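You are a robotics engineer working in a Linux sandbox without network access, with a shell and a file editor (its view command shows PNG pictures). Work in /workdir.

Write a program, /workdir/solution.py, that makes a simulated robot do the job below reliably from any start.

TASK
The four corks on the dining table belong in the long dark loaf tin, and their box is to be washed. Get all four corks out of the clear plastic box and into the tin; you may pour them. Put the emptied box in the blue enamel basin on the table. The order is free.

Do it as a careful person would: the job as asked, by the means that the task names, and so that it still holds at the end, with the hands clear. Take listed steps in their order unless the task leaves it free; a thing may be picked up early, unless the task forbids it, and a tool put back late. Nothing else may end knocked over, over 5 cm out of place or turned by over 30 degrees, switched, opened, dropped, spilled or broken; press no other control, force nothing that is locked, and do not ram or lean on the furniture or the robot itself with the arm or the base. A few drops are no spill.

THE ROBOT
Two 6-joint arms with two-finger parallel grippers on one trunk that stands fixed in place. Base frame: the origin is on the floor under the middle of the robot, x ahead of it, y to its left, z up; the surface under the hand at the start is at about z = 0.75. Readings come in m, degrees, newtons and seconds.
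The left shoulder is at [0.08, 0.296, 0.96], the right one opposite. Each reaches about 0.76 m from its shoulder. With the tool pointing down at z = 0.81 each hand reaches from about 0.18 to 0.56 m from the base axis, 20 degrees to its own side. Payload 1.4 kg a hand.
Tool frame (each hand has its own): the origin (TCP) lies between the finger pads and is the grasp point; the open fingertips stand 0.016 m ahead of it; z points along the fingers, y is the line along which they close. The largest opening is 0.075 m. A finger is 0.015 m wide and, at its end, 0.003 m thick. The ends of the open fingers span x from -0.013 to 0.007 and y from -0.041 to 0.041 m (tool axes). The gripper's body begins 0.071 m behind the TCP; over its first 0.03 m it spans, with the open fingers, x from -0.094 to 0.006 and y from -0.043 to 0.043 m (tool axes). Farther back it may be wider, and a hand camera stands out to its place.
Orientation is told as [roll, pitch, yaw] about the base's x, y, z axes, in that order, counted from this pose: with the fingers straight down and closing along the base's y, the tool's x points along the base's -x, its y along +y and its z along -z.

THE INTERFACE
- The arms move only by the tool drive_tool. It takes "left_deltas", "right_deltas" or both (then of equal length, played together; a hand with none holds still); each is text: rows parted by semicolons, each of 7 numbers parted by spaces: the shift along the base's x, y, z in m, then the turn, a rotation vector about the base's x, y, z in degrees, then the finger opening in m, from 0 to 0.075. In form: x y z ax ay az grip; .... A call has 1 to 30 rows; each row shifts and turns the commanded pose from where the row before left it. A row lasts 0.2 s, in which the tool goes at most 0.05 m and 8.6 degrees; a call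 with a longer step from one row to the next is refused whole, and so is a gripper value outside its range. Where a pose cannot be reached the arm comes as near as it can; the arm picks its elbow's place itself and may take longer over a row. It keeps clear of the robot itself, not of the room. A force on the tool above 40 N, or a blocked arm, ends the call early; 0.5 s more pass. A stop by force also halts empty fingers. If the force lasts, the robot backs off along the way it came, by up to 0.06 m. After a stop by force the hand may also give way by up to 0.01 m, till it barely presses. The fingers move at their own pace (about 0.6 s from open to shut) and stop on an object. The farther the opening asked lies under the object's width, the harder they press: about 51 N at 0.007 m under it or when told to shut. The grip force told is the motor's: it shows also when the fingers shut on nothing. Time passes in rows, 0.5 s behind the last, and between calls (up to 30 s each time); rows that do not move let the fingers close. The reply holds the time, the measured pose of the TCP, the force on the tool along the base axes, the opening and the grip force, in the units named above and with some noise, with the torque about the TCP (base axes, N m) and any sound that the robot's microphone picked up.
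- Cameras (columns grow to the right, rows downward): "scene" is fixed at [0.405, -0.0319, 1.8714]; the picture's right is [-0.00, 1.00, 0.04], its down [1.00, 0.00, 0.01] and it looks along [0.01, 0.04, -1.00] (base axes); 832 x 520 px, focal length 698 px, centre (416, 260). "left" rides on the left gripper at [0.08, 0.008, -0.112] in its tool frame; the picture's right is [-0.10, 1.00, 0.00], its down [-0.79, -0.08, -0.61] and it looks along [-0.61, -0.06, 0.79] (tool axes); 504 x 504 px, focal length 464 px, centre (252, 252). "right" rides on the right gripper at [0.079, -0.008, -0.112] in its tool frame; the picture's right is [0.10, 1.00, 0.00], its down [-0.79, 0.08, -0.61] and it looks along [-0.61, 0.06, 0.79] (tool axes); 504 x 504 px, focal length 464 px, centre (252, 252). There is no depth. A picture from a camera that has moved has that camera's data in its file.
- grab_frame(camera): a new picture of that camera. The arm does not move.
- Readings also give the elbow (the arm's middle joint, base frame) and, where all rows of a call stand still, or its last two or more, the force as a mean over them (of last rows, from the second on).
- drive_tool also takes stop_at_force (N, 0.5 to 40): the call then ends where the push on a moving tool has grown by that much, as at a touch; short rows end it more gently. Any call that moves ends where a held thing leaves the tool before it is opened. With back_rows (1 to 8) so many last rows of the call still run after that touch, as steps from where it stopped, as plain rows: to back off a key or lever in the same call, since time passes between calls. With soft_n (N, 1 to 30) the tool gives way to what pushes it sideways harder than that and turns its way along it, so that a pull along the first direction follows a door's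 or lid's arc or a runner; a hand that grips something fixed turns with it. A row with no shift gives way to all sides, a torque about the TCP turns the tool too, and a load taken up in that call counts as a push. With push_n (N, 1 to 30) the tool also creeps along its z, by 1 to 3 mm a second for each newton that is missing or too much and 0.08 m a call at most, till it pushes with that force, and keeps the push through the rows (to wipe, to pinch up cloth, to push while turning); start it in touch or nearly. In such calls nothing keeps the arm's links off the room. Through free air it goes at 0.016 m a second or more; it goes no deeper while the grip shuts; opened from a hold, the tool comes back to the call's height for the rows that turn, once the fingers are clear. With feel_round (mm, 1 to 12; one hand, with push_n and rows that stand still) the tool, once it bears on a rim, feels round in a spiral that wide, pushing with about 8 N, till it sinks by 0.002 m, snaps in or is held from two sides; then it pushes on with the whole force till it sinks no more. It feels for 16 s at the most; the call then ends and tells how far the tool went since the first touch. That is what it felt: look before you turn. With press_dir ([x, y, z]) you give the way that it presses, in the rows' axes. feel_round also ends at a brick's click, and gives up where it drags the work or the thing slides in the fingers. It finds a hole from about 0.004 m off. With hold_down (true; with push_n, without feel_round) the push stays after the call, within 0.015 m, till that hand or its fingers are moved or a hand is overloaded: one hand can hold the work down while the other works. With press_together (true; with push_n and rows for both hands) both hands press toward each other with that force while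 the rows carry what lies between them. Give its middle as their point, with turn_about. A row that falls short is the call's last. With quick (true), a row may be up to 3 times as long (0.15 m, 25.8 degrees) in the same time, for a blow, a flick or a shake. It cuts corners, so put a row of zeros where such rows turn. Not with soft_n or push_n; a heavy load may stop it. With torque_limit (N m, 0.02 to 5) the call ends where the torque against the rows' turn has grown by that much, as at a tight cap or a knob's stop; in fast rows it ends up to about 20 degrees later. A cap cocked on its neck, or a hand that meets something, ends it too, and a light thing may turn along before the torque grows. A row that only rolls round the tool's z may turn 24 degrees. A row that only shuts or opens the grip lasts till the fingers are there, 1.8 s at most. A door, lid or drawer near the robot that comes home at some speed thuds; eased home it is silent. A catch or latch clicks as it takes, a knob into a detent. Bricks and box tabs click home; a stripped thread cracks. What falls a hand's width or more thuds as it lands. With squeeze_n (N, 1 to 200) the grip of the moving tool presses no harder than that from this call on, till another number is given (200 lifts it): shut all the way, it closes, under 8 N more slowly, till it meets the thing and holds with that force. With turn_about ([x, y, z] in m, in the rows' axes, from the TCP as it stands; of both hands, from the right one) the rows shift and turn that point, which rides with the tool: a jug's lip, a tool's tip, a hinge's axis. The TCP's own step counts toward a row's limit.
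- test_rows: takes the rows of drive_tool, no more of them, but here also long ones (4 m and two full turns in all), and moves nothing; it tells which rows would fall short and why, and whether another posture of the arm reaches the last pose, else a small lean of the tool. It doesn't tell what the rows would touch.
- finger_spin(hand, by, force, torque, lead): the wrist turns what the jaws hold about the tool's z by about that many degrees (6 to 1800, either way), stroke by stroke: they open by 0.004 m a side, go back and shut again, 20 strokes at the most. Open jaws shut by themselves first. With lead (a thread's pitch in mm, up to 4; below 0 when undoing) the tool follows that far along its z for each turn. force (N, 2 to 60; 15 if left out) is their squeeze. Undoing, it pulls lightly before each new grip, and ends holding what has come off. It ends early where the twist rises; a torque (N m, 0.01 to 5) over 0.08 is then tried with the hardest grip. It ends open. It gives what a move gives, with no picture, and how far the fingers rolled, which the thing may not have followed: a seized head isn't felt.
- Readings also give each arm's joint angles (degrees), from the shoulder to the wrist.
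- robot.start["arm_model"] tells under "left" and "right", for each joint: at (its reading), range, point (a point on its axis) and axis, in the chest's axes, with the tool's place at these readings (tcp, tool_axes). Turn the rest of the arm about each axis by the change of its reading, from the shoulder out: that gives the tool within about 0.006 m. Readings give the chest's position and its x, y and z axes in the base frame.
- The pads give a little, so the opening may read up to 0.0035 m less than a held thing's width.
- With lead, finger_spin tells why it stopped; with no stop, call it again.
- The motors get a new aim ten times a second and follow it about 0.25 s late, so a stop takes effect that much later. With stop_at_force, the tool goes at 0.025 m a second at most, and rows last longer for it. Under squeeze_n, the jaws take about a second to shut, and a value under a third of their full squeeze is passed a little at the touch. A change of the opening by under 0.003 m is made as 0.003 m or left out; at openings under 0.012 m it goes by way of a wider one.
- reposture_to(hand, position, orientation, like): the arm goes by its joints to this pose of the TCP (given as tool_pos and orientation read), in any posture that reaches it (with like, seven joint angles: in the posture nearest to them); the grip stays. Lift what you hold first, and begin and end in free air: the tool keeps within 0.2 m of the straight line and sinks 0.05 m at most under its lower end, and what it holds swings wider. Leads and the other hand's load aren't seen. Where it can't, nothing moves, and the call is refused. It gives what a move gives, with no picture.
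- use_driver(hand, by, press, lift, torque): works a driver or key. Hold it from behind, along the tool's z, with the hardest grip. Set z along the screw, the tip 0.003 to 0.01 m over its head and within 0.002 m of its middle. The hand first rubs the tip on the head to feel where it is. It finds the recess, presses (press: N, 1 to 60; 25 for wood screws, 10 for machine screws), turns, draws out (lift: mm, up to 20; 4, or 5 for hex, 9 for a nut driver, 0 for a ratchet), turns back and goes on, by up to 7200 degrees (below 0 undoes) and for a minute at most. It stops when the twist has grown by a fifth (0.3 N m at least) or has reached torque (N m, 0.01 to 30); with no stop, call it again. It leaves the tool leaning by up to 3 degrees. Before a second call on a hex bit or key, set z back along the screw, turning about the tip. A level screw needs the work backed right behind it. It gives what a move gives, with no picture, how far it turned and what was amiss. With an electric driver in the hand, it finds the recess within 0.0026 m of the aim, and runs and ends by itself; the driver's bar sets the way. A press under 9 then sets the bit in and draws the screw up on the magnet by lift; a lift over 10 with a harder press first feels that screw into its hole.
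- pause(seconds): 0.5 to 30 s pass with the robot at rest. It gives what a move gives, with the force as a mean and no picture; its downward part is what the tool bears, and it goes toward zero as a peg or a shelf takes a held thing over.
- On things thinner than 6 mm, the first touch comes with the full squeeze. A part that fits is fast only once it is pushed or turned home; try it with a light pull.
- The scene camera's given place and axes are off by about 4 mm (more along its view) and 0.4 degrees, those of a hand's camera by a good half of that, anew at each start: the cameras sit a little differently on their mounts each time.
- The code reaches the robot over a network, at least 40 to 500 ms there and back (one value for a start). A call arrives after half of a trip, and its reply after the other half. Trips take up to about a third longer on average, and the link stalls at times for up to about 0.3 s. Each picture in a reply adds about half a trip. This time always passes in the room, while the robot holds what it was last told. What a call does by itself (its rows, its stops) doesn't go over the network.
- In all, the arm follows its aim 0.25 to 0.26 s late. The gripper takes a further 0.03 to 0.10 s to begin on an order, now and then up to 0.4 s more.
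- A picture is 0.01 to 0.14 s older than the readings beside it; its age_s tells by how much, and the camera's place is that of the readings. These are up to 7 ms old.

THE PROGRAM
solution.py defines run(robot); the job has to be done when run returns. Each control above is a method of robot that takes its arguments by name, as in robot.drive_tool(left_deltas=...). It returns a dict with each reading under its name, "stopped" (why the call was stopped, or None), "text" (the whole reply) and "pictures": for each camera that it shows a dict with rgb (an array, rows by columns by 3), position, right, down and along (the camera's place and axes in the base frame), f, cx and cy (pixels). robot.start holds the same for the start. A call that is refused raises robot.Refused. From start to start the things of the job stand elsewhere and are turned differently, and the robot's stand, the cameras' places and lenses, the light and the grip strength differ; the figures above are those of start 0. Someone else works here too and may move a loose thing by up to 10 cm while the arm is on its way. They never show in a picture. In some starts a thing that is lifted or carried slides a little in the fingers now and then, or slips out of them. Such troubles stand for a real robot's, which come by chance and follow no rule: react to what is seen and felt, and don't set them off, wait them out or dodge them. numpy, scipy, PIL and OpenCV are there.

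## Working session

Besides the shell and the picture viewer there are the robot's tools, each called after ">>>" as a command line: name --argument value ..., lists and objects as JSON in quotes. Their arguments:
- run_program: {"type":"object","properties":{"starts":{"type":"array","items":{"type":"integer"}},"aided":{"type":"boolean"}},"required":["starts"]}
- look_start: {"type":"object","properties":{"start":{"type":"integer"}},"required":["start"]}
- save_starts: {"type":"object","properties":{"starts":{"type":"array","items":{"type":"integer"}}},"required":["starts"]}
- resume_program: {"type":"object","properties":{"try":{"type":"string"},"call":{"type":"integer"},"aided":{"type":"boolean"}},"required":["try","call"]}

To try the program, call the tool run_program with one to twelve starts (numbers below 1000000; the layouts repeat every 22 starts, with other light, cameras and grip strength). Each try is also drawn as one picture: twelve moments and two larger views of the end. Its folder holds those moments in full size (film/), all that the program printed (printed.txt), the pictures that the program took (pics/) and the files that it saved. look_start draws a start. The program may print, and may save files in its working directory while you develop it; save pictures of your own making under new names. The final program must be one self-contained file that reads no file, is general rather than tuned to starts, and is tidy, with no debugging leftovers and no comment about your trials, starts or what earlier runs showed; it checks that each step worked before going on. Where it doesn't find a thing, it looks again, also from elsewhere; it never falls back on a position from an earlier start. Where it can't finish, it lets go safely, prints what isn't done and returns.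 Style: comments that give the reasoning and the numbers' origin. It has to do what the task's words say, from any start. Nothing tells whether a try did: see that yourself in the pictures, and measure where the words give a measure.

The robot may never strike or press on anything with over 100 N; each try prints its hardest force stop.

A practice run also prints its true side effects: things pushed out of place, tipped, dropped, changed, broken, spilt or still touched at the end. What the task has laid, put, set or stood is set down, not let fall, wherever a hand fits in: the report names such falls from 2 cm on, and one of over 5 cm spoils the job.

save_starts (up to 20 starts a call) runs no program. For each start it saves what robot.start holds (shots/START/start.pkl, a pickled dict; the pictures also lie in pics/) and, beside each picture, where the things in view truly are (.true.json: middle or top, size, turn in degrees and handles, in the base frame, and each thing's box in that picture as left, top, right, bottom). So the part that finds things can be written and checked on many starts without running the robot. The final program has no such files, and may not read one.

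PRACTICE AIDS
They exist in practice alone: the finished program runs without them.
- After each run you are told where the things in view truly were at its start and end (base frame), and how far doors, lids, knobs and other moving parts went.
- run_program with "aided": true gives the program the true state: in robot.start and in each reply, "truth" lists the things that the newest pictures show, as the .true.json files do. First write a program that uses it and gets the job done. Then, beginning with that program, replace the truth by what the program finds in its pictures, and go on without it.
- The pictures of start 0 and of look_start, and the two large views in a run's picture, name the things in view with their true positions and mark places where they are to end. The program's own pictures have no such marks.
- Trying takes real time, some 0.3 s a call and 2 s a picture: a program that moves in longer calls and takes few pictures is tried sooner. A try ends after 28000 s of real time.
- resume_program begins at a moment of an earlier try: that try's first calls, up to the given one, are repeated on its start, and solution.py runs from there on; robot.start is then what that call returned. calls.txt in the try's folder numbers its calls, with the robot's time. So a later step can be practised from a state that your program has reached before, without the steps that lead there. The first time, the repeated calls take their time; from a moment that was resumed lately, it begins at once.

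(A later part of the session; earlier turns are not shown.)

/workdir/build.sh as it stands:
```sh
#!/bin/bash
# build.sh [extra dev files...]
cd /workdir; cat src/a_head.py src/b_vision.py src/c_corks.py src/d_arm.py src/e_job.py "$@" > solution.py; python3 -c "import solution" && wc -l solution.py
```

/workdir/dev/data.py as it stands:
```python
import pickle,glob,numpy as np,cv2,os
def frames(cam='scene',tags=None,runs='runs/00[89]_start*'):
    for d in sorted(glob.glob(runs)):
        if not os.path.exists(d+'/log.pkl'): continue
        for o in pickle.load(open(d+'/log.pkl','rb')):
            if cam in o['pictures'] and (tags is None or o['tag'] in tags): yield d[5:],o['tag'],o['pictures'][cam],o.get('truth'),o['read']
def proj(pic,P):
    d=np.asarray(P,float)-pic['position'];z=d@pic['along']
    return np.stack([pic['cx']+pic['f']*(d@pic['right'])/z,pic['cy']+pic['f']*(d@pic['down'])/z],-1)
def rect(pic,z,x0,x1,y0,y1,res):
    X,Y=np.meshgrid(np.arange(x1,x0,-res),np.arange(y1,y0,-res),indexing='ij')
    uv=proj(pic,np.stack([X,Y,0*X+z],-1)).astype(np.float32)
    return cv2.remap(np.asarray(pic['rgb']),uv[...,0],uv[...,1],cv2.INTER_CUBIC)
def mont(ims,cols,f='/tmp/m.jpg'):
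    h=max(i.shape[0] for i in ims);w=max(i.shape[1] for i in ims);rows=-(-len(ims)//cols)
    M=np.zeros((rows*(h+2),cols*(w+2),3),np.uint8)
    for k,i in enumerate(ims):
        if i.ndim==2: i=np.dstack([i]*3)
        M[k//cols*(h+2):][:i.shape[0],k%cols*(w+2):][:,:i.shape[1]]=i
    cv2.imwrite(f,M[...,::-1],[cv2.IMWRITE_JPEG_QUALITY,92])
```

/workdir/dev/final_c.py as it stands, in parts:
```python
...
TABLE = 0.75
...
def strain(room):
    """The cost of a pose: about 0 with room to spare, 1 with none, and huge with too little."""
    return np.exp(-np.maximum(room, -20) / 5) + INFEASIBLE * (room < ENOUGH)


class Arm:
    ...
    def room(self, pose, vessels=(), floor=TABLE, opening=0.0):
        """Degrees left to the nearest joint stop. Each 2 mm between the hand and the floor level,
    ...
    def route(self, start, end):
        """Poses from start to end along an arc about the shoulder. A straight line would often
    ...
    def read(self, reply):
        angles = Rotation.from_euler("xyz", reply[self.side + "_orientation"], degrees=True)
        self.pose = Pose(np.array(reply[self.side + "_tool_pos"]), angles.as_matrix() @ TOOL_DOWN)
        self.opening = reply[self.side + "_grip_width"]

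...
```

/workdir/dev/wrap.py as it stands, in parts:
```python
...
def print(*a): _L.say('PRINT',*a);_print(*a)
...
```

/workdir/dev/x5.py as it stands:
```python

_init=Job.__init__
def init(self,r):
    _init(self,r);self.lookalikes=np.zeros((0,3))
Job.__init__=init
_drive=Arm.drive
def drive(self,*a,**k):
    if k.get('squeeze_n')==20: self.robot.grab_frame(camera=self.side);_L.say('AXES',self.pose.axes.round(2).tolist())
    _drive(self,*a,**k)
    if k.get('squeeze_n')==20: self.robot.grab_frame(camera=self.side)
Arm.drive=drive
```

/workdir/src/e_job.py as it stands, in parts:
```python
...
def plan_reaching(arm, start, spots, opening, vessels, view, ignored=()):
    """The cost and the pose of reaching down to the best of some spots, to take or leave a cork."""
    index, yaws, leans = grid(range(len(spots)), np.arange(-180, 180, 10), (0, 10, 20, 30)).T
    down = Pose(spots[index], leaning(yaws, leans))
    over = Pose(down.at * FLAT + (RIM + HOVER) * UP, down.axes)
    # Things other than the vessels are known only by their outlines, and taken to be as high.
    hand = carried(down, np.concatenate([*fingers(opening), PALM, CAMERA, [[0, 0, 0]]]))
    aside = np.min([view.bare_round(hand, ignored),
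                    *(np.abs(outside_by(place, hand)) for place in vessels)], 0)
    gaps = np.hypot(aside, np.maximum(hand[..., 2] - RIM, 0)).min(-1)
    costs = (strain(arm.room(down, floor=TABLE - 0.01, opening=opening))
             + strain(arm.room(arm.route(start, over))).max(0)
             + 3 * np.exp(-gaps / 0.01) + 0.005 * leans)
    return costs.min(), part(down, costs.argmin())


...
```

```bash
cd /workdir && python3 - <<'EOF'
def sub(path, old, new):
    s = open(path).read()
    assert s.count(old) == 1, (path, old, s.count(old))
    open(path, "w").write(s.replace(old, new))
sub("src/e_job.py", '''    costs = (strain(arm.room(down, floor=TABLE - 0.01, opening=opening))
             + strain(arm.room(arm.route(start, over))).max(0)
             + 3 * np.exp(-gaps / 0.01) + 0.005 * leans)
''', '''    # A lean is dear, as it flattens the hand camera's view, which then misjudges the distance.
    costs = (strain(arm.room(down, floor=TABLE - 0.01, opening=opening))
             + strain(arm.room(arm.route(start, over))).max(0)
             + 3 * np.exp(-gaps / 0.01) + 0.04 * leans)
''')
sub("dev/x5.py", "np.zeros((0,3))", "np.array([[x,.535,.764] for x in np.arange(.6,.77,.01)])")
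EOF
./build.sh dev/wrap.py dev/x5.py
```

```text
1074 solution.py
```

>>> resume_program --try "028_start88008" --call 45 --aided true

```text
start 88008: the program ran to its end; ended at 173 s after 36 calls; force stops 0; side effects: none; picture: runs/030_start88008/film.png
truly, at the start (base frame, m): cork middle [0.5, -0.04, 0.768], turned 90.0 degrees; loaf tin middle [0.409, -0.361, 0.785], turned -60.0 degrees; cork middle [0.5, 0.02, 0.768], turned 90.0 degrees; cork middle [0.44, -0.04, 0.768], turned 90.0 degrees; cork middle [0.44, 0.02, 0.768], turned 90.0 degrees; food box middle [0.47, -0.01, 0.785], turned 90.0 degrees; enamel basin middle [0.49, 0.25, 0.786], turned 90.0 degrees; pepper shaker middle [0.65, -0.26, 0.792], turned 90.0 degrees
truly, at the end (base frame, m): cork middle [0.354, -0.319, 0.768], turned -6.0 degrees; loaf tin middle [0.407, -0.358, 0.785], turned -64.0 degrees; cork middle [0.421, -0.447, 0.768], turned -47.0 degrees; cork middle [0.393, -0.363, 0.768], turned 2.0 degrees; cork middle [0.416, -0.412, 0.768], turned -62.0 degrees; food box middle [0.492, 0.245, 0.809], turned 89.0 degrees; enamel basin middle [0.49, 0.25, 0.786], turned 90.0 degrees; napkin middle [0.41, -0.6, 0.752], its own corners [[0.486, -0.677, 0.751], [0.487, -0.67, 0.752], [0.482, -0.672, 0.753], [0.48, -0.673, 0.754]], 26% lying open; fork middle [0.55, -0.58, 0.752], turned 90.0 degrees
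Setback: the fingers have missed the cork.
Done: the corks are in the tin and the box is in the basin.
```

```bash
cd /workdir && grep -A1 "fetch_cork\|AXES\|find_strays" runs/030_start88008/log.txt | grep -v "^--\|pic\|= settle" | sed 's/ba([^)]*) *//; s/bo([^)]*) *//; s/co(\(369\|431\|422\)[^)]*) *//g' | sed -n '1,42p' | cut -c1-110 | sed 's/  */ /g'; python3 - <<'EOF'
import sys,pickle;sys.path[:0]=['/workdir/dev']
from data import *
L=[o for o in pickle.load(open('/workdir/runs/030_start88008/log.pkl','rb')) if 'right' in o['pictures']]
mont([cv2.resize(np.array(o['pictures']['right']['rgb']),(240,240),interpolation=cv2.INTER_AREA) for o in L[:8]],4)
EOF
```

```text
 = find_strays [ 296 -469 764]
117.2 r fetch_cork/travel [ 299 -469 900] F [0.6, -1.1, 2.1] w 0.0598 
 T ti(409,-361,785|-60,0) co(305,-451,764|-65,82) 
118.9 r fetch_cork/settle [ 296 -469 852] F [-0.4, 0.6, 1.3] w 0.0598 
 T ti(409,-361,785|-60,0) co(305,-451,764|-65,82) 
120.9 r fetch_cork/settle [ 312 -451 812] F [-0.3, -0.4, 1.3] w 0.0598 
 T ti(409,-361,785|-60,0) co(305,-451,764|-65,82) 
122.8 r fetch_cork/settle [ 315 -452 784] F [-4.5, 0.0, 11.5] w 0.0595 
 T ti(409,-361,785|-60,0) co(305,-451,764|-65,82) 
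124.1 r fetch_cork/settle [ 315 -452 783] F [-5.5, -1.1, 16.4] w 0.0595 
 T ti(409,-361,785|-60,0) co(305,-451,764|-65,82) 
AXES [[-0.98, -0.17, 0.02], [-0.17, 0.99, 0.01], [-0.02, 0.0, -1.0]]
130.2 r fetch_cork [ 314 -447 774] F [-2.6, 1.1, 10.9] w 0.0 
 T ti(411,-361,785|-59,0) co(432,-445,768|-40,82) co(288,-449,764|-117,82) co(423,-407,768|-47,82) 
PRINT Setback: the fingers have missed the cork.
 = find_strays [ 279 -464 764]
142.9 r fetch_cork/travel [ 280 -467 900] F [-2.4, 0.2, 1.0] w 0.0602 
 T co(371,-316,768|2,82) ti(415,-352,785|-60,0) co(436,-438,768|-40,82) co(287,-449,764|-118,82) co(427
144.6 r fetch_cork/settle [ 280 -464 852] F [-0.2, 0.0, 2.0] w 0.0602 
 T co(371,-316,768|2,82) ti(415,-352,785|-60,0) co(436,-438,768|-40,82) co(287,-449,764|-118,82) co(427
146.4 r fetch_cork/settle [ 285 -453 812] F [-1.4, -0.8, 2.0] w 0.0602 
 T co(371,-316,768|2,82) ti(415,-352,785|-60,0) co(436,-438,768|-40,82) co(287,-449,764|-118,82) co(427
148.3 r fetch_cork/settle [ 284 -450 772] F [-0.8, -0.4, 1.3] w 0.0602 
 T co(371,-316,768|2,82) ti(415,-352,785|-60,0) co(436,-438,768|-40,82) co(287,-449,764|-118,82) co(427
AXES [[-0.97, -0.18, 0.19], [-0.17, 0.98, 0.03], [-0.19, -0.0, -0.98]]
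152.7 r fetch_cork [ 284 -450 771] F [1.0, -0.8, 1.7] w 0.0368 
 T co(371,-316,768|2,82) ti(415,-352,785|-60,0) co(436,-438,768|-40,82) co(286,-447,764|-117,82) co(427
155.2 r fetch_cork/rise [ 279 -447 893] F [0.6, -0.2, -2.1] w 0.0368 
 T co(371,-316,768|2,82) ti(415,-352,785|-60,0) co(436,-438,768|-40,82) co(281,-444,884|-117,81) co(427
160.2 r fetch_cork/leave_cork/travel [ 411 -368 899] F [-4.1, 0.7, -1.3] w 0.0368 
 T co(371,-316,768|2,82) ti(415,-352,785|-60,0) co(436,-438,768|-40,82) co(413,-372,892|153,71) co(427,
 = find tin(410,-365,820|119 fit 0.83)
163.4 r fetch_cork/leave_cork/settle [ 422 -367 786] F [0.3, -0.3, 4.9] w 0.0368 
 T co(371,-316,768|2,82) ti(415,-352,785|-60,0) co(436,-438,768|-40,82) co(425,-371,780|153,70) co(428,
164.7 r fetch_cork/leave_cork/settle [ 422 -368 780] F [2.8, -1.0, 6.9] w 0.0368 
 T co(356,-318,769|-7,81) ti(412,-354,788|-60,4) co(435,-439,769|-40,78) co(425,-370,775|153,70) co(427
166.4 r fetch_cork/leave_cork [ 422 -367 780] F [3.3, -0.7, 5.5] w 0.0445 
 T co(355,-320,768|-5,82) ti(409,-358,785|-63,0) co(424,-446,768|-46,82) co(424,-372,768|150,82) co(418
168.7 r fetch_cork/leave_cork/rise [ 402 -362 891] F [-0.8, 0.4, -1.7] w 0.0448 
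 T co(354,-319,768|-6,82) ti(407,-358,785|-64,0) co(421,-447,768|-47,82) co(393,-363,768|2,82) co(416,-
 = find_strays 
PRINT Done: the corks are in the tin and the box is in the basin.
```

View /tmp/m.jpg

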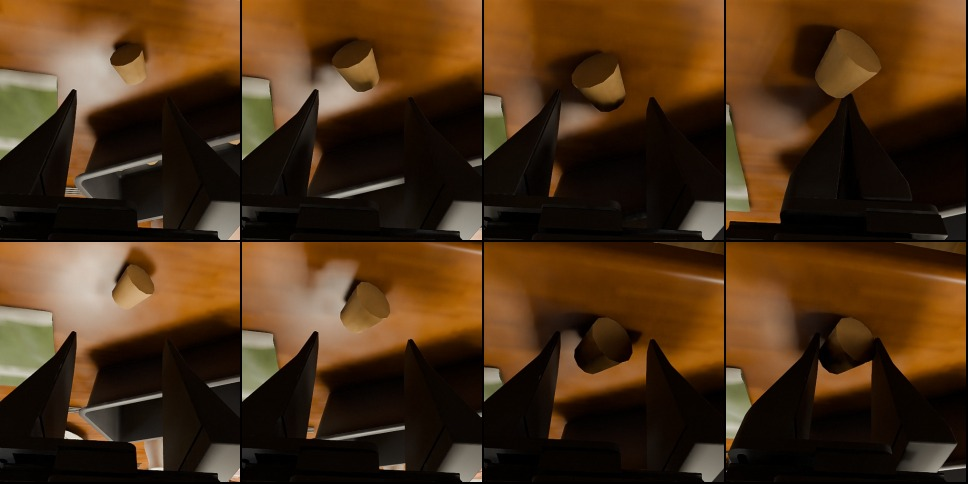

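```bash
cd /workdir && md5sum dev/final_c.py solution.py && cp dev/final_c.py solution.py && md5sum solution.py && wc -l solution.py && python -c "import solution; print(solution.run)" && grep -n "open(\|pickle\|json\|truth\|imwrite\|\.save" solution.py
```

```text
8fe98035132ef0699dcca676fb6b7c47  dev/final_c.py
a6bb0dc8d96ed5db839968d583952fa1  solution.py
8fe98035132ef0699dcca676fb6b7c47  solution.py
1014 solution.py
<function run at 0x7fc0e3ac2020>
```

```bash
cd /workdir && sed -n 1,520p solution.py
```

```text
"""Pour the four corks from the clear box into the loaf tin, then stand the box in the basin.

The box is too wide for the jaws, so one hand pinches a wall and tips the box over the tin.
Tin and basin are each in reach of one arm only, so the box is then stood on the table in
between and taken up by the other hand. Every step begins with a fresh survey of the table,
which is also the check on the step before; a cork that has bounced out is fetched singly.

Lengths are in metres and angles in degrees, in the base frame unless said otherwise.
"""
from collections import Counter, namedtuple

import cv2
import numpy as np
from scipy import ndimage
from scipy.spatial import KDTree
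from scipy.spatial.transform import Rotation

UP = np.array([0.0, 0.0, 1.0])
FLAT = np.array([1.0, 1.0, 0.0])
TABLE = 0.75
HEIGHT = 0.07                   # box, tin and basin are all this high
RIM = TABLE + HEIGHT
BASIN_SEAT = 0.024              # the box's corners meet the bowl this far above the table
CORKS = 4
CORK_RADIUS, CORK_HEIGHT = 0.016, 0.028
SHOVE = 0.12                    # someone may move a thing by 10 cm; the rest is for error
TRIES = 6                       # of each step: enough to fetch every cork, or for a few setbacks

# A vessel seen from above is a rounded rectangle: half its sides, its corner radius, the turn
# after which it looks the same, and how much of its wall shows (tin and basin overhang theirs).
Shape = namedtuple("Shape", "name half corner symmetry wall")
BOX = Shape("box", (0.065, 0.065), 0.018, 90, HEIGHT)
TIN = Shape("tin", (0.125, 0.065), 0.016, 180, 0.0)
BASIN = Shape("basin", (0.124, 0.124), 0.124, 1, 0.0)
# Where a vessel stands: the middle of its rim, its turn, and how well the picture fits that.
Place = namedtuple("Place", "shape at yaw fit")
# A position and a set of axes (as columns), or equally shaped stacks of them.
Pose = namedtuple("Pose", "at axes")


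class Setback(Exception):
    """A step did not work; it may be tried again after a new survey."""


class Stuck(Exception):
    """The job cannot go on."""


# ---------------------------------------------------------------------------- geometry

def norm(vectors):
    return np.linalg.norm(vectors, axis=-1)


def dot(a, b):
    return (a * b).sum(-1)


def wrap(angle, period=360):
    return (angle + period / 2) % period - period / 2


def distances(points, others):
    """From each point to the nearest of the others, seen from above; inf if there are none."""
    return KDTree(others[:, :2]).query(points[..., :2])[0]


def grid(*values):
    """All combinations of the given values, one a row."""
    return np.stack(np.meshgrid(*values, indexing="ij"), -1).reshape(-1, len(values))


def rotation(vectors):
    """Rotation matrices for rotation vectors."""
    matrices = Rotation.from_rotvec(vectors.reshape(-1, 3), degrees=True).as_matrix()
    return matrices.reshape(vectors.shape + (3,))


def rotation_between(start, end):
    """The rotation vectors that turn the axes start into the axes end."""
    change = end @ start.swapaxes(-1, -2)
    vectors = Rotation.from_matrix(change.reshape(-1, 3, 3)).as_rotvec(degrees=True)
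    return vectors.reshape(change.shape[:-1])


def turn(angle, axis=UP):
    return rotation(np.multiply.outer(angle, axis))


def carried(pose, points):
    """Points given in a pose's own axes, in the base frame."""
    return pose.at[..., None, :] + points @ pose.axes.swapaxes(-1, -2)


def shifted(pose, shift):
    return Pose(pose.at + shift, pose.axes)


def part(poses, index):
    return Pose(poses.at[index], poses.axes[index])


def outside_by(place, points):
    """How far points lie outside a vessel's outline, seen from above (below 0: inside)."""
    over = np.abs((points - place.at) @ turn(place.yaw))[..., :2] - place.shape.half
    over += place.shape.corner
    return norm(np.maximum(over, 0)) + np.minimum(over.max(-1), 0) - place.shape.corner


def outline(shape, spacing):
    """Evenly spaced points round the rim in the vessel's own axes, and their outward normals."""
    normals = turn(np.arange(0.5, 361))[..., 0]
    centres = np.sign(normals) * ([*shape.half, 0] - shape.corner * FLAT)
    points = centres + shape.corner * normals
    along = np.r_[0, norm(np.diff(points, axis=0)).cumsum()]
    wanted = np.linspace(0, along[-1], round(along[-1] / spacing), endpoint=False)
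    return [np.stack([np.interp(wanted, along, column) for column in rows.T], -1)
            for rows in (points, normals)]


def box_hull(pose, margin):
    """The corners of a block round the box, whose rim has the given pose."""
    half = BOX.half[0] + margin
    return carried(pose, grid([-half, half], [-half, half], [-HEIGHT - margin, margin]))


# ---------------------------------------------------------------------------- seeing

# The part of the table that the arms can reach.
X_RANGE, Y_RANGE = (0.16, 0.76), (-0.76, 0.76)
# A vessel in plain view fits by 0.8 to 1, an outline that shares only two sides with it by 0.6.
GOOD_FIT = 0.65
WOOD_RED = 165                  # pictures are scaled until the table's red has this level
CELL = 0.002                    # a little over one pixel of the scene camera
SHARP = 13                      # levels from cell to cell; the table's grain and glare reach 10
CORK_AREA = 0.00093             # what a cork covers, top and side, in the scene camera's view


def warmth_of(colours):
    """0.8 for the wood, 0.3 where it glares, 0.1 for grey and -0.6 for the blue enamel."""
    return (colours[..., 0] - colours[..., 2]) / (colours[..., 0] + colours[..., 2] + 10)


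class View:
    """One picture, without the parts of it that the given convex bodies hide."""

    def __init__(self, picture, bodies):
        self.eye = np.array(picture["position"])
        self.axes = np.array([picture["right"], picture["down"], picture["along"]])
        self.focal, self.centre = picture["f"], np.array([picture["cx"], picture["cy"]])
        self.rgb = np.array(picture["rgb"], np.float32)
        red, green, blue = self.rgb.transpose(2, 0, 1)
        wood = (red > 2 * blue) & (red > 1.3 * green) & (red > 60)
        if wood.any():
            self.rgb *= WOOD_RED / np.median(red[wood])
        self.hidden = self.cover(bodies)
        self.cue_cache = {}

    def project(self, points):
        local = (points - self.eye) @ self.axes.T
        pixels = self.centre + self.focal * local[..., :2] / np.maximum(local[..., 2:], 0.01)
        return pixels.astype(np.float32)

    def cover(self, bodies):
        """The pixels in which convex bodies, each given by its corners, appear."""
        mask = np.zeros(self.rgb.shape[:2], np.uint8)
        for corners in bodies:
            cv2.fillConvexPoly(mask, cv2.convexHull(self.project(corners).astype(np.int32)), 1)
        return mask > 0

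    def colours(self, blur):
        """The picture smoothed over this length on the table; NaN where it is hidden."""
        pixels = blur * self.focal * abs(self.axes[2, 2]) / (self.eye[2] - RIM)
        smooth = cv2.GaussianBlur(self.rgb, (0, 0), max(0.5, pixels))
        smooth[self.hidden] = np.nan
        return smooth

    def sample(self, image, points):
        """An image's values where a table of points appears; NaN outside the picture."""
        return cv2.remap(image, self.project(points), None, cv2.INTER_LINEAR,
                         borderValue=(np.nan,) * 4)

    def cues(self, shape, blur):
        """Two images: one that steps up by 1 or more into the vessel, and its likely inside."""
        if (shape, blur) not in self.cue_cache:
            colours = self.colours(blur)
            (red, green, blue), warmth = colours.transpose(2, 0, 1), warmth_of(colours)
            if shape is BOX:        # clear plastic adds a white veil, which shows most in blue
                step = np.log(blue + 40) / 0.12
                inside = (red > 115) & (red > green + 4) & (warmth < 0.5)
            elif shape is TIN:      # dark grey, but not as black as the robot's stand
                step = -np.log(np.maximum(warmth, 0.05) + 0.15) / 0.25
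                inside = (red > 35) & (red < 125) & (np.abs(warmth - 0.1) < 0.3)
            else:
                step = np.clip(-warmth, -0.1, 0.4) / 0.15
                inside = warmth < 0.25      # blue, or grey where the box sits in it
            self.cue_cache[shape, blur] = step, np.where(np.isnan(red), red, inside)
        return self.cue_cache[shape, blur]

    def fit(self, shape, poses, gap, plain=True):
        """For each pose of the rim, how well the picture shows the vessel there (up to 1), and
        the share of its outline in view. The picture is read this gap inside and outside the
        outline. Only a vessel that stands plain on the table has its inside colour checked."""
        step, inside = self.cues(shape, gap / 3)
        rim, normals = outline(shape, 2.5 * gap)
        points = carried(poses, rim)
        normals = normals @ poses.axes.swapaxes(-1, -2)
        # A wall that faces the camera shows down to its foot, which then is the outline.
        facing = dot(self.eye - points, normals) > 0
        points = points - facing[..., None] * shape.wall * poses.axes[..., None, :, 2]
        # tanh keeps one harsh edge from outvoting the rest of the outline.
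        edges = np.tanh(self.sample(step, points - gap * normals)
                        - self.sample(step, points + gap * normals))
        seen = np.isfinite(edges).mean(-1)
        # What is hidden counts a quarter against a pose, so a mere scrap of outline cannot win.
        fit = np.nan_to_num(edges).mean(-1) / (0.75 * seen + 0.25)
        if plain:
            votes = self.sample(inside, carried(poses, 0.6 * rim[::2] - HEIGHT / 2 * UP))
            share = (np.nansum(votes, -1) + 0.5) / (np.isfinite(votes).sum(-1) + 1)
            fit *= np.minimum(1, share / 0.6)       # corks and glints may take the rest
        return fit, seen

    def refine(self, shape, pose, reach, plain=True):
        """Slide and turn a pose by up to about reach to fit best: shift, turn, fit, share seen."""
        best = np.zeros(3)
        for size, gap in ((reach / 3, 0.005), (0.002, 0.003), (0.001, 0.0025)):
            steps = np.arange(-3, 4) * size
            # 1 mm at the rim of these vessels is about half a degree.
            changes = best + grid(steps, steps, 500 * steps if shape.symmetry > 1 else [0])
            poses = Pose(pose.at + changes * FLAT, turn(changes[:, 2]) @ pose.axes)
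            fit, seen = self.fit(shape, poses, gap, plain)
            index = fit.argmax()
            best = changes[index]
        return best * FLAT, best[2], fit[index], seen[index]

    def find(self, shape, near=None, reach=0.04, plain=True):
        """The best place for a vessel anywhere on the table, or else within reach of a point and
        level with it: a coarse search, and then its best few results refined."""
        def refined(at, yaw, by):
            shift, twist, fit, _ = self.refine(shape, Pose(at, turn(yaw)), by, plain)
            return Place(shape, at + shift, yaw + twist, fit)

        if near is None:
            spots = grid(np.arange(*X_RANGE, 0.01), np.arange(*Y_RANGE, 0.01), [RIM])
        else:
            steps = np.arange(-reach, reach + 0.001, 0.01)
            spots = near + grid(steps, steps, [0])
        yaws = np.arange(0.0, shape.symmetry, 10)
        fits = np.array([self.fit(shape, Pose(spots, turn(yaw)), 0.009, plain)[0] for yaw in yaws])
        places = []
        for _ in range(6):
            row, column = np.unravel_index(fits.argmax(), fits.shape)
            places.append(refined(spots[column], yaws[row], 0.012))
            fits[:, norm(spots - spots[column]) < 0.025] = -1
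        best = max(places, key=lambda place: place.fit)
        # In glare a clear floor's edge outweighs the rim at the coarse scale. So the best place
        # is slid once more, finely, by as much as a wall shows.
        steps = np.arange(-14, 15) * CELL
        spots = best.at + grid(steps, steps, [0])
        fits, _ = self.fit(shape, Pose(spots, turn(best.yaw)), 0.003, plain)
        slid = refined(spots[fits.argmax()], best.yaw, 0.003)
        return slid if slid.fit > best.fit else best


    def from_above(self, level):
        """A table of points a CELL apart at this level, their colours, and how sharply these
        change: grain, glare and shadows stay under 1, the outlines of things go well over it."""
        xs, ys = np.arange(*X_RANGE, CELL), np.arange(*Y_RANGE, CELL)
        points = grid(xs, ys, [level]).reshape(len(xs), len(ys), 3)
        colours = self.sample(self.colours(0.0012), points)
        change = np.hypot(*np.gradient(colours, axis=(0, 1))).max(-1)
        return points, colours, np.nan_to_num(change) / SHARP

    def along_sight(self, points, level):
        """Where the lines of sight to these points cross a level."""
        sights = self.eye - points
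        return points + sights * (level - points[..., 2:]) / sights[..., 2:]

    def corks_in(self, place):
        """How many corks show in a vessel, by the area of each patch warmer than its floor."""
        points, colours, _ = self.from_above(place.at[2] - HEIGHT + 0.7 * CORK_HEIGHT)
        inside = np.maximum(outside_by(place, points),
                            outside_by(place, self.along_sight(points, place.at[2]))) < -0.008
        chroma = colours[..., 0] - colours[..., 2]
        inside &= np.isfinite(chroma)
        if not inside.any():
            return 0
        # Corks are 35 to 90 levels warmer than either floor, which itself varies by under 20.
        warm = inside & (chroma > np.median(chroma[inside]) + 24)
        counts = np.bincount(ndimage.label(warm)[0][warm]) * CELL ** 2 / CORK_AREA
        # A wall may hide up to two thirds of a cork.
        return int(np.maximum(np.rint(counts[counts > 0.3]), 1).sum())

    def cork_like(self, least):
        """The spots that are tan with a sharp outline of a cork's size, scoring least or more
        out of 1. They are given at the height of a cork on the table, the best first."""
        points, colours, sharp = self.from_above(TABLE + CORK_HEIGHT / 2)
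        red, green, blue = colours.transpose(2, 0, 1)
        # Cork runs from a warmth of 0.2 in the light to 0.55 in the shade.
        tan = ((np.abs(warmth_of(colours) - 0.39) < 0.22) & (red > 90)
               & (green - blue > 0.45 * (red - blue)) & (green < 0.87 * red))
        radii = CELL * np.hypot(*np.mgrid[-12:13, -12:13])
        ring, disc = np.abs(radii - CORK_RADIUS) < 0.0015, radii < 0.75 * CORK_RADIUS
        outlines = ndimage.maximum_filter(np.tanh(sharp ** 2), 3)
        score = (cv2.filter2D(outlines, -1, ring / ring.sum())
                 * cv2.filter2D(tan.astype(np.float32), -1, disc / disc.sum()))
        spots = []
        while score.max() >= least:
            near = norm(points - points.reshape(-1, 3)[score.argmax()]) < 1.5 * CORK_RADIUS
            peak = near & (score >= 0.9 * score.max())
            spots.append(points[peak].mean(0))
            score[near] = 0
        return np.reshape(spots, (-1, 3))

    def bare_round(self, spots, ignored=()):
        """How far the table is bare round each spot: the distance to the nearest outline, be it a
        thing's or the table's own, that is not one of the ignored bodies."""
        points, _, sharp = self.from_above(TABLE)
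        excused = self.sample(self.cover(ignored).astype(np.float32), points) > 0
        return distances(spots, points[(sharp > 1) & ~excused])


# ---------------------------------------------------------------------------- arms

TOOL_DOWN = np.diag([-1.0, 1.0, -1.0])      # the tool's axes at orientation [0, 0, 0]
WIDE = 0.075
# Corners of the hand in tool axes, from the gripper's data and its pictures. A finger is a
# wedge (y: its thickness); the camera stands out on the side that is low when the hand leans.
FINGER = np.array([[0.007, 0.003, 0.016], [-0.004, 0.003, 0.016], [0.009, 0.012, -0.029],
                   [-0.053, 0.016, -0.039], [0.012, 0.024, -0.056], [-0.094, 0.024, -0.056]])
PALM = grid([-0.094, 0.012], [-0.06, 0.06], [-0.06, -0.1])
CAMERA = grid([0.063, 0.097], [-0.03, 0.03], [-0.1, -0.14])
BALL = np.r_[grid([-1, 1], [-1, 1], [-1, 1]) / np.sqrt(3), np.eye(3), -np.eye(3)]
TRUNK = 0.14                    # the wrist stays ahead of this x, clear of the robot's own body
ENOUGH = 3                      # the least room (see Arm.room) that a planned pose must have
INFEASIBLE = 100                # the cost from which on a plan must not be carried out

Posture = namedtuple("Posture", "joints shoulder elbow cuff wrist motor")


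def leaning(yaw, lean):
    """Tool axes with the fingers leaning forward from straight down, towards the heading yaw."""
    return turn(yaw) @ turn(lean, [0, -1, 0]) @ TOOL_DOWN


def fingers(opening):
    return [(FINGER + [0, opening / 2, 0]) * [1, sign, 1] for sign in (1, -1)]


def strain(room):
    """The cost of a pose: about 0 with room to spare, 1 with none, and huge with too little."""
    return np.exp(-np.maximum(room, -20) / 5) + INFEASIBLE * (room < ENOUGH)


class Arm:
    """One arm: which poses it can take, and driving it through them."""

    def __init__(self, robot, side):
        self.robot, self.side = robot, side
        self.read(robot.start)
        self.aim, self.grip = self.pose, WIDE
        self.outward = 1 if side == "left" else -1
        # Beside the trunk, where the arm hides nothing of the table from the scene camera.
        self.rest = Pose(np.array([0.22, 0.49 * self.outward, 1.02]),
                         leaning(45 * self.outward, 10))

        # The model lists a third joint that this arm lacks. The other six are a turn about the
        # vertical, three pitch joints in one upright plane, a sideways swing and a roll.
        model, chest = robot.start["arm_model"][side], np.array(robot.start["chest position"])
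        joints, self.limits, points, axes = (np.delete(model[key], 2, 0)
                                             for key in ("at", "range", "point", "axis"))
        points, tool = points + chest, Pose(model["tcp"] + chest, np.transpose(model["tool_axes"]))
        wrist = points[4] + axes[4] * dot(points[5] - points[4], axes[4])
        self.pivot = points[0] * FLAT + points[1] * UP
        self.lengths = norm(np.diff([self.pivot, *points[1:4], wrist], axis=0))
        self.wrist_offset = (wrist - tool.at) @ tool.axes
        plain = self.posture(tool).joints
        out, left, _ = turn(plain[0]).T
        self.signs = np.sign(dot(axes, np.array([UP, left, left, left, out, -tool.axes[:, 2]])))
        self.zeros = joints - self.signs * plain

    # ---- kinematics

    def posture(self, pose):
        """Inverse kinematics with the elbow up, in plain geometric angles."""
        offset, upper, fore, link = self.lengths
        wrist = pose.at + pose.axes @ self.wrist_offset
        out = (wrist - self.pivot) * FLAT
        out /= norm(out)[..., None]
        left, ahead = np.cross(UP, out), pose.axes[..., 2]

        def dipping(angle):
            return np.cos(angle)[..., None] * out - np.sin(angle)[..., None] * UP

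        pitch = np.pi / 2 - np.arctan2(dot(ahead, out), -ahead[..., 2])
        swing_axis = np.cross(left, dipping(pitch))
        shoulder, cuff = self.pivot + offset * out, wrist - link * dipping(pitch)
        span = cuff - shoulder
        bend = np.arccos(np.clip((dot(span, span) - upper ** 2 - fore ** 2) / (2 * upper * fore),
                                 -1, 1))
        dip = (np.arctan2(-span[..., 2], dot(span, out))
               - np.arctan2(fore * np.sin(bend), upper + fore * np.cos(bend)))
        joints = [np.arctan2(out[..., 1], out[..., 0]), dip, bend, pitch - dip - bend,
                  np.arcsin(np.clip(dot(ahead, left), -1, 1)),
                  np.arctan2(dot(pose.axes[..., 1], swing_axis),
                             dot(pose.axes[..., 0], swing_axis))]
        return Posture(np.degrees(np.stack(joints, -1)), shoulder,
                       shoulder + upper * dipping(dip), cuff, wrist, wrist + 0.07 * swing_axis)

    def room(self, pose, vessels=(), floor=TABLE, opening=0.0):
        """Degrees left to the nearest joint stop. Each 2 mm between the hand and the floor level,
        the trunk or one of the vessels counts as a degree too, and the least of all is given."""
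        posture = self.posture(pose)
        joints = self.signs * posture.joints + self.zeros
        margin = np.minimum(joints - self.limits[:, 0], self.limits[:, 1] - joints)
        # The last 15 degrees before a straight elbow give next to no reach.
        margin[..., 2] = np.minimum(margin[..., 2], posture.joints[..., 2] - 15)
        housings = np.stack([posture.cuff, posture.wrist, posture.motor], -2) - 0.04 * UP
        hand = carried(pose, np.concatenate([*fingers(opening), PALM, CAMERA]))
        points = np.concatenate([hand, housings], -2)
        gap = np.minimum(points[..., 2].min(-1) - floor, housings[..., 0].min(-1) - TRUNK)
        for place in vessels:
            gap = np.minimum(gap, np.hypot(np.maximum(outside_by(place, points), 0),
                                           np.maximum(points[..., 2] - RIM, 0)).min(-1))
        return np.minimum(margin.min(-1), gap / 0.002)

    def route(self, start, end):
        """Poses from start to end along an arc about the shoulder. A straight line would often
        leave the arm's reach; on the arc a level box also stays level."""
        def polar(pose):
            wrist = pose.at + pose.axes @ self.wrist_offset - self.pivot
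            heading = np.degrees(np.arctan2(wrist[..., 1], wrist[..., 0]))
            return heading, (turn(-heading) @ wrist[..., None])[..., 0], turn(-heading) @ pose.axes

        (heading0, wrist0, axes0), (heading1, wrist1, axes1) = polar(start), polar(end)
        shares = np.linspace(0, 1, 11)[1:]
        swing = turn(heading0 + np.multiply.outer(shares, heading1 - heading0))
        wrist = wrist0 + np.multiply.outer(shares, wrist1 - wrist0)
        axes = swing @ rotation(np.multiply.outer(shares, rotation_between(axes0, axes1))) @ axes0
        wrist = self.pivot + (swing @ wrist[..., None])[..., 0]
        return Pose(wrist - axes @ self.wrist_offset, axes)

    def bodies(self, pose, opening, own_camera=False):
        """Convex bodies that hold the arm, padded by the centimetre that the readings are off."""
        if own_camera:          # the hand's camera sees only the hand, and moves with it
            return [carried(pose, (corners[:, None] + 0.004 * BALL).reshape(-1, 3))
                    for corners in (*fingers(opening), PALM)]
        bodies = [carried(pose, (corners[:, None] + 0.014 * BALL).reshape(-1, 3))
                  for corners in (*fingers(opening), PALM, CAMERA)]
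        _, shoulder, elbow, cuff, wrist, motor = self.posture(pose)
        palm = carried(pose, PALM).mean(0)
        bracket = cuff + motor - wrist
        links = ((shoulder, elbow), (elbow, cuff), (cuff, bracket), (bracket, motor),
                 (motor, wrist), (wrist, palm))
        return bodies + [np.r_[a + 0.055 * BALL, b + 0.055 * BALL] for a, b in links]

    # ---- motion

    def read(self, reply):
        angles = Rotation.from_euler("xyz", reply[self.side + "_orientation"], degrees=True)
        self.pose = Pose(np.array(reply[self.side + "_tool_pos"]), angles.as_matrix() @ TOOL_DOWN)
        self.opening = reply[self.side + "_grip_width"]

    def drive(self, poses=None, grip=None, pace=1.0, rest=1, **options):
        """Drive through the poses (pace 1: 0.15 m or 40 degrees a second), then rest some rows."""
        poses = self.aim if poses is None else poses
        self.grip = self.grip if grip is None else grip
        rows, last = [], self.aim
        for pose in map(Pose, poses.at.reshape(-1, 3), poses.axes.reshape(-1, 3, 3)):
            shift, twist = pose.at - last.at, rotation_between(last.axes, pose.axes)
            count = max(1, int(np.ceil(max(norm(shift) / 0.03, norm(twist) / 8) / pace)))
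            rows += [[*shift / count, *twist / count, self.grip]] * count
            last = pose
        rows += [[0] * 6 + [self.grip]] * rest
        for first in range(0, len(rows), 30):       # a call takes 30 rows at most
            text = "; ".join(" ".join(f"{value:.5f}" for value in row)
                             for row in rows[first:first + 30])
            reply = self.robot.drive_tool(**{self.side + "_deltas": text}, **options)
            self.read(reply)
            if reply["stopped"] or "out of reach" in reply["text"]:
                self.aim = self.pose        # the robot's own aim falls back to where it stands
                # An aim that settle has pushed on may lie just past a joint's stop; no harm.
                if (reply["stopped"] or norm(last.at - self.pose.at) > 0.04
                        or norm(rotation_between(last.axes, self.pose.axes)) > 8):
                    raise Setback(f"the {self.side} arm stopped: "
                                  f"{reply['stopped'] or 'out of reach'}")
                return
        self.aim = last

    def travel(self, pose, grip=None):
        self.drive(self.route(self.aim, pose), grip)

    def rise(self, height):
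        """Go straight up until the tool is at least this high."""
        if self.aim.at[2] < height:
            self.drive(shifted(self.aim, (height - self.aim.at[2]) * UP), pace=0.7)

    def settle(self, at):
        """Bring the reading to a point and return what is still missing. The soft joints stop up
        to a centimetre short of their aim, so the aim is moved by what the reading lacks. Two
        such moves press with some 15 N at most on whatever is in the way."""
        self.drive(shifted(self.aim, at - self.pose.at), pace=0.5)
        if norm(at - self.pose.at) > 0.003:
            self.drive(shifted(self.aim, np.clip(at - self.pose.at, -0.008, 0.008)), pace=0.25)
        return at - self.pose.at


# ---------------------------------------------------------------------------- planning

# The pinched wall runs along the box's x, with the box on the hand's left (side 1) or right (-1).
Grip = namedtuple("Grip", "arm yaw side lean")
# Camera and readings together can be off by 22 mm; this opening still straddles the wall then.
STRADDLE = 0.06
WALL = (0.001, 0.006)           # the pinched wall reads 2 to 3 mm, fingers shut on nothing 0
# The box is carried with its foot 4 cm over the rims; lag and sag take half of that.
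LIFT = 0.11
HOVER = 0.075                   # the fingers and the hand's camera are clear of all rims here
# Cork slides on plastic at a slope of 17 to 36 degrees, that is at a tip of 107 to 126.
TIPS = np.linspace(0, 126, 17)
LAST_SAFE_TIP = 10              # up to this one of TIPS the wall still slopes back into the box
```

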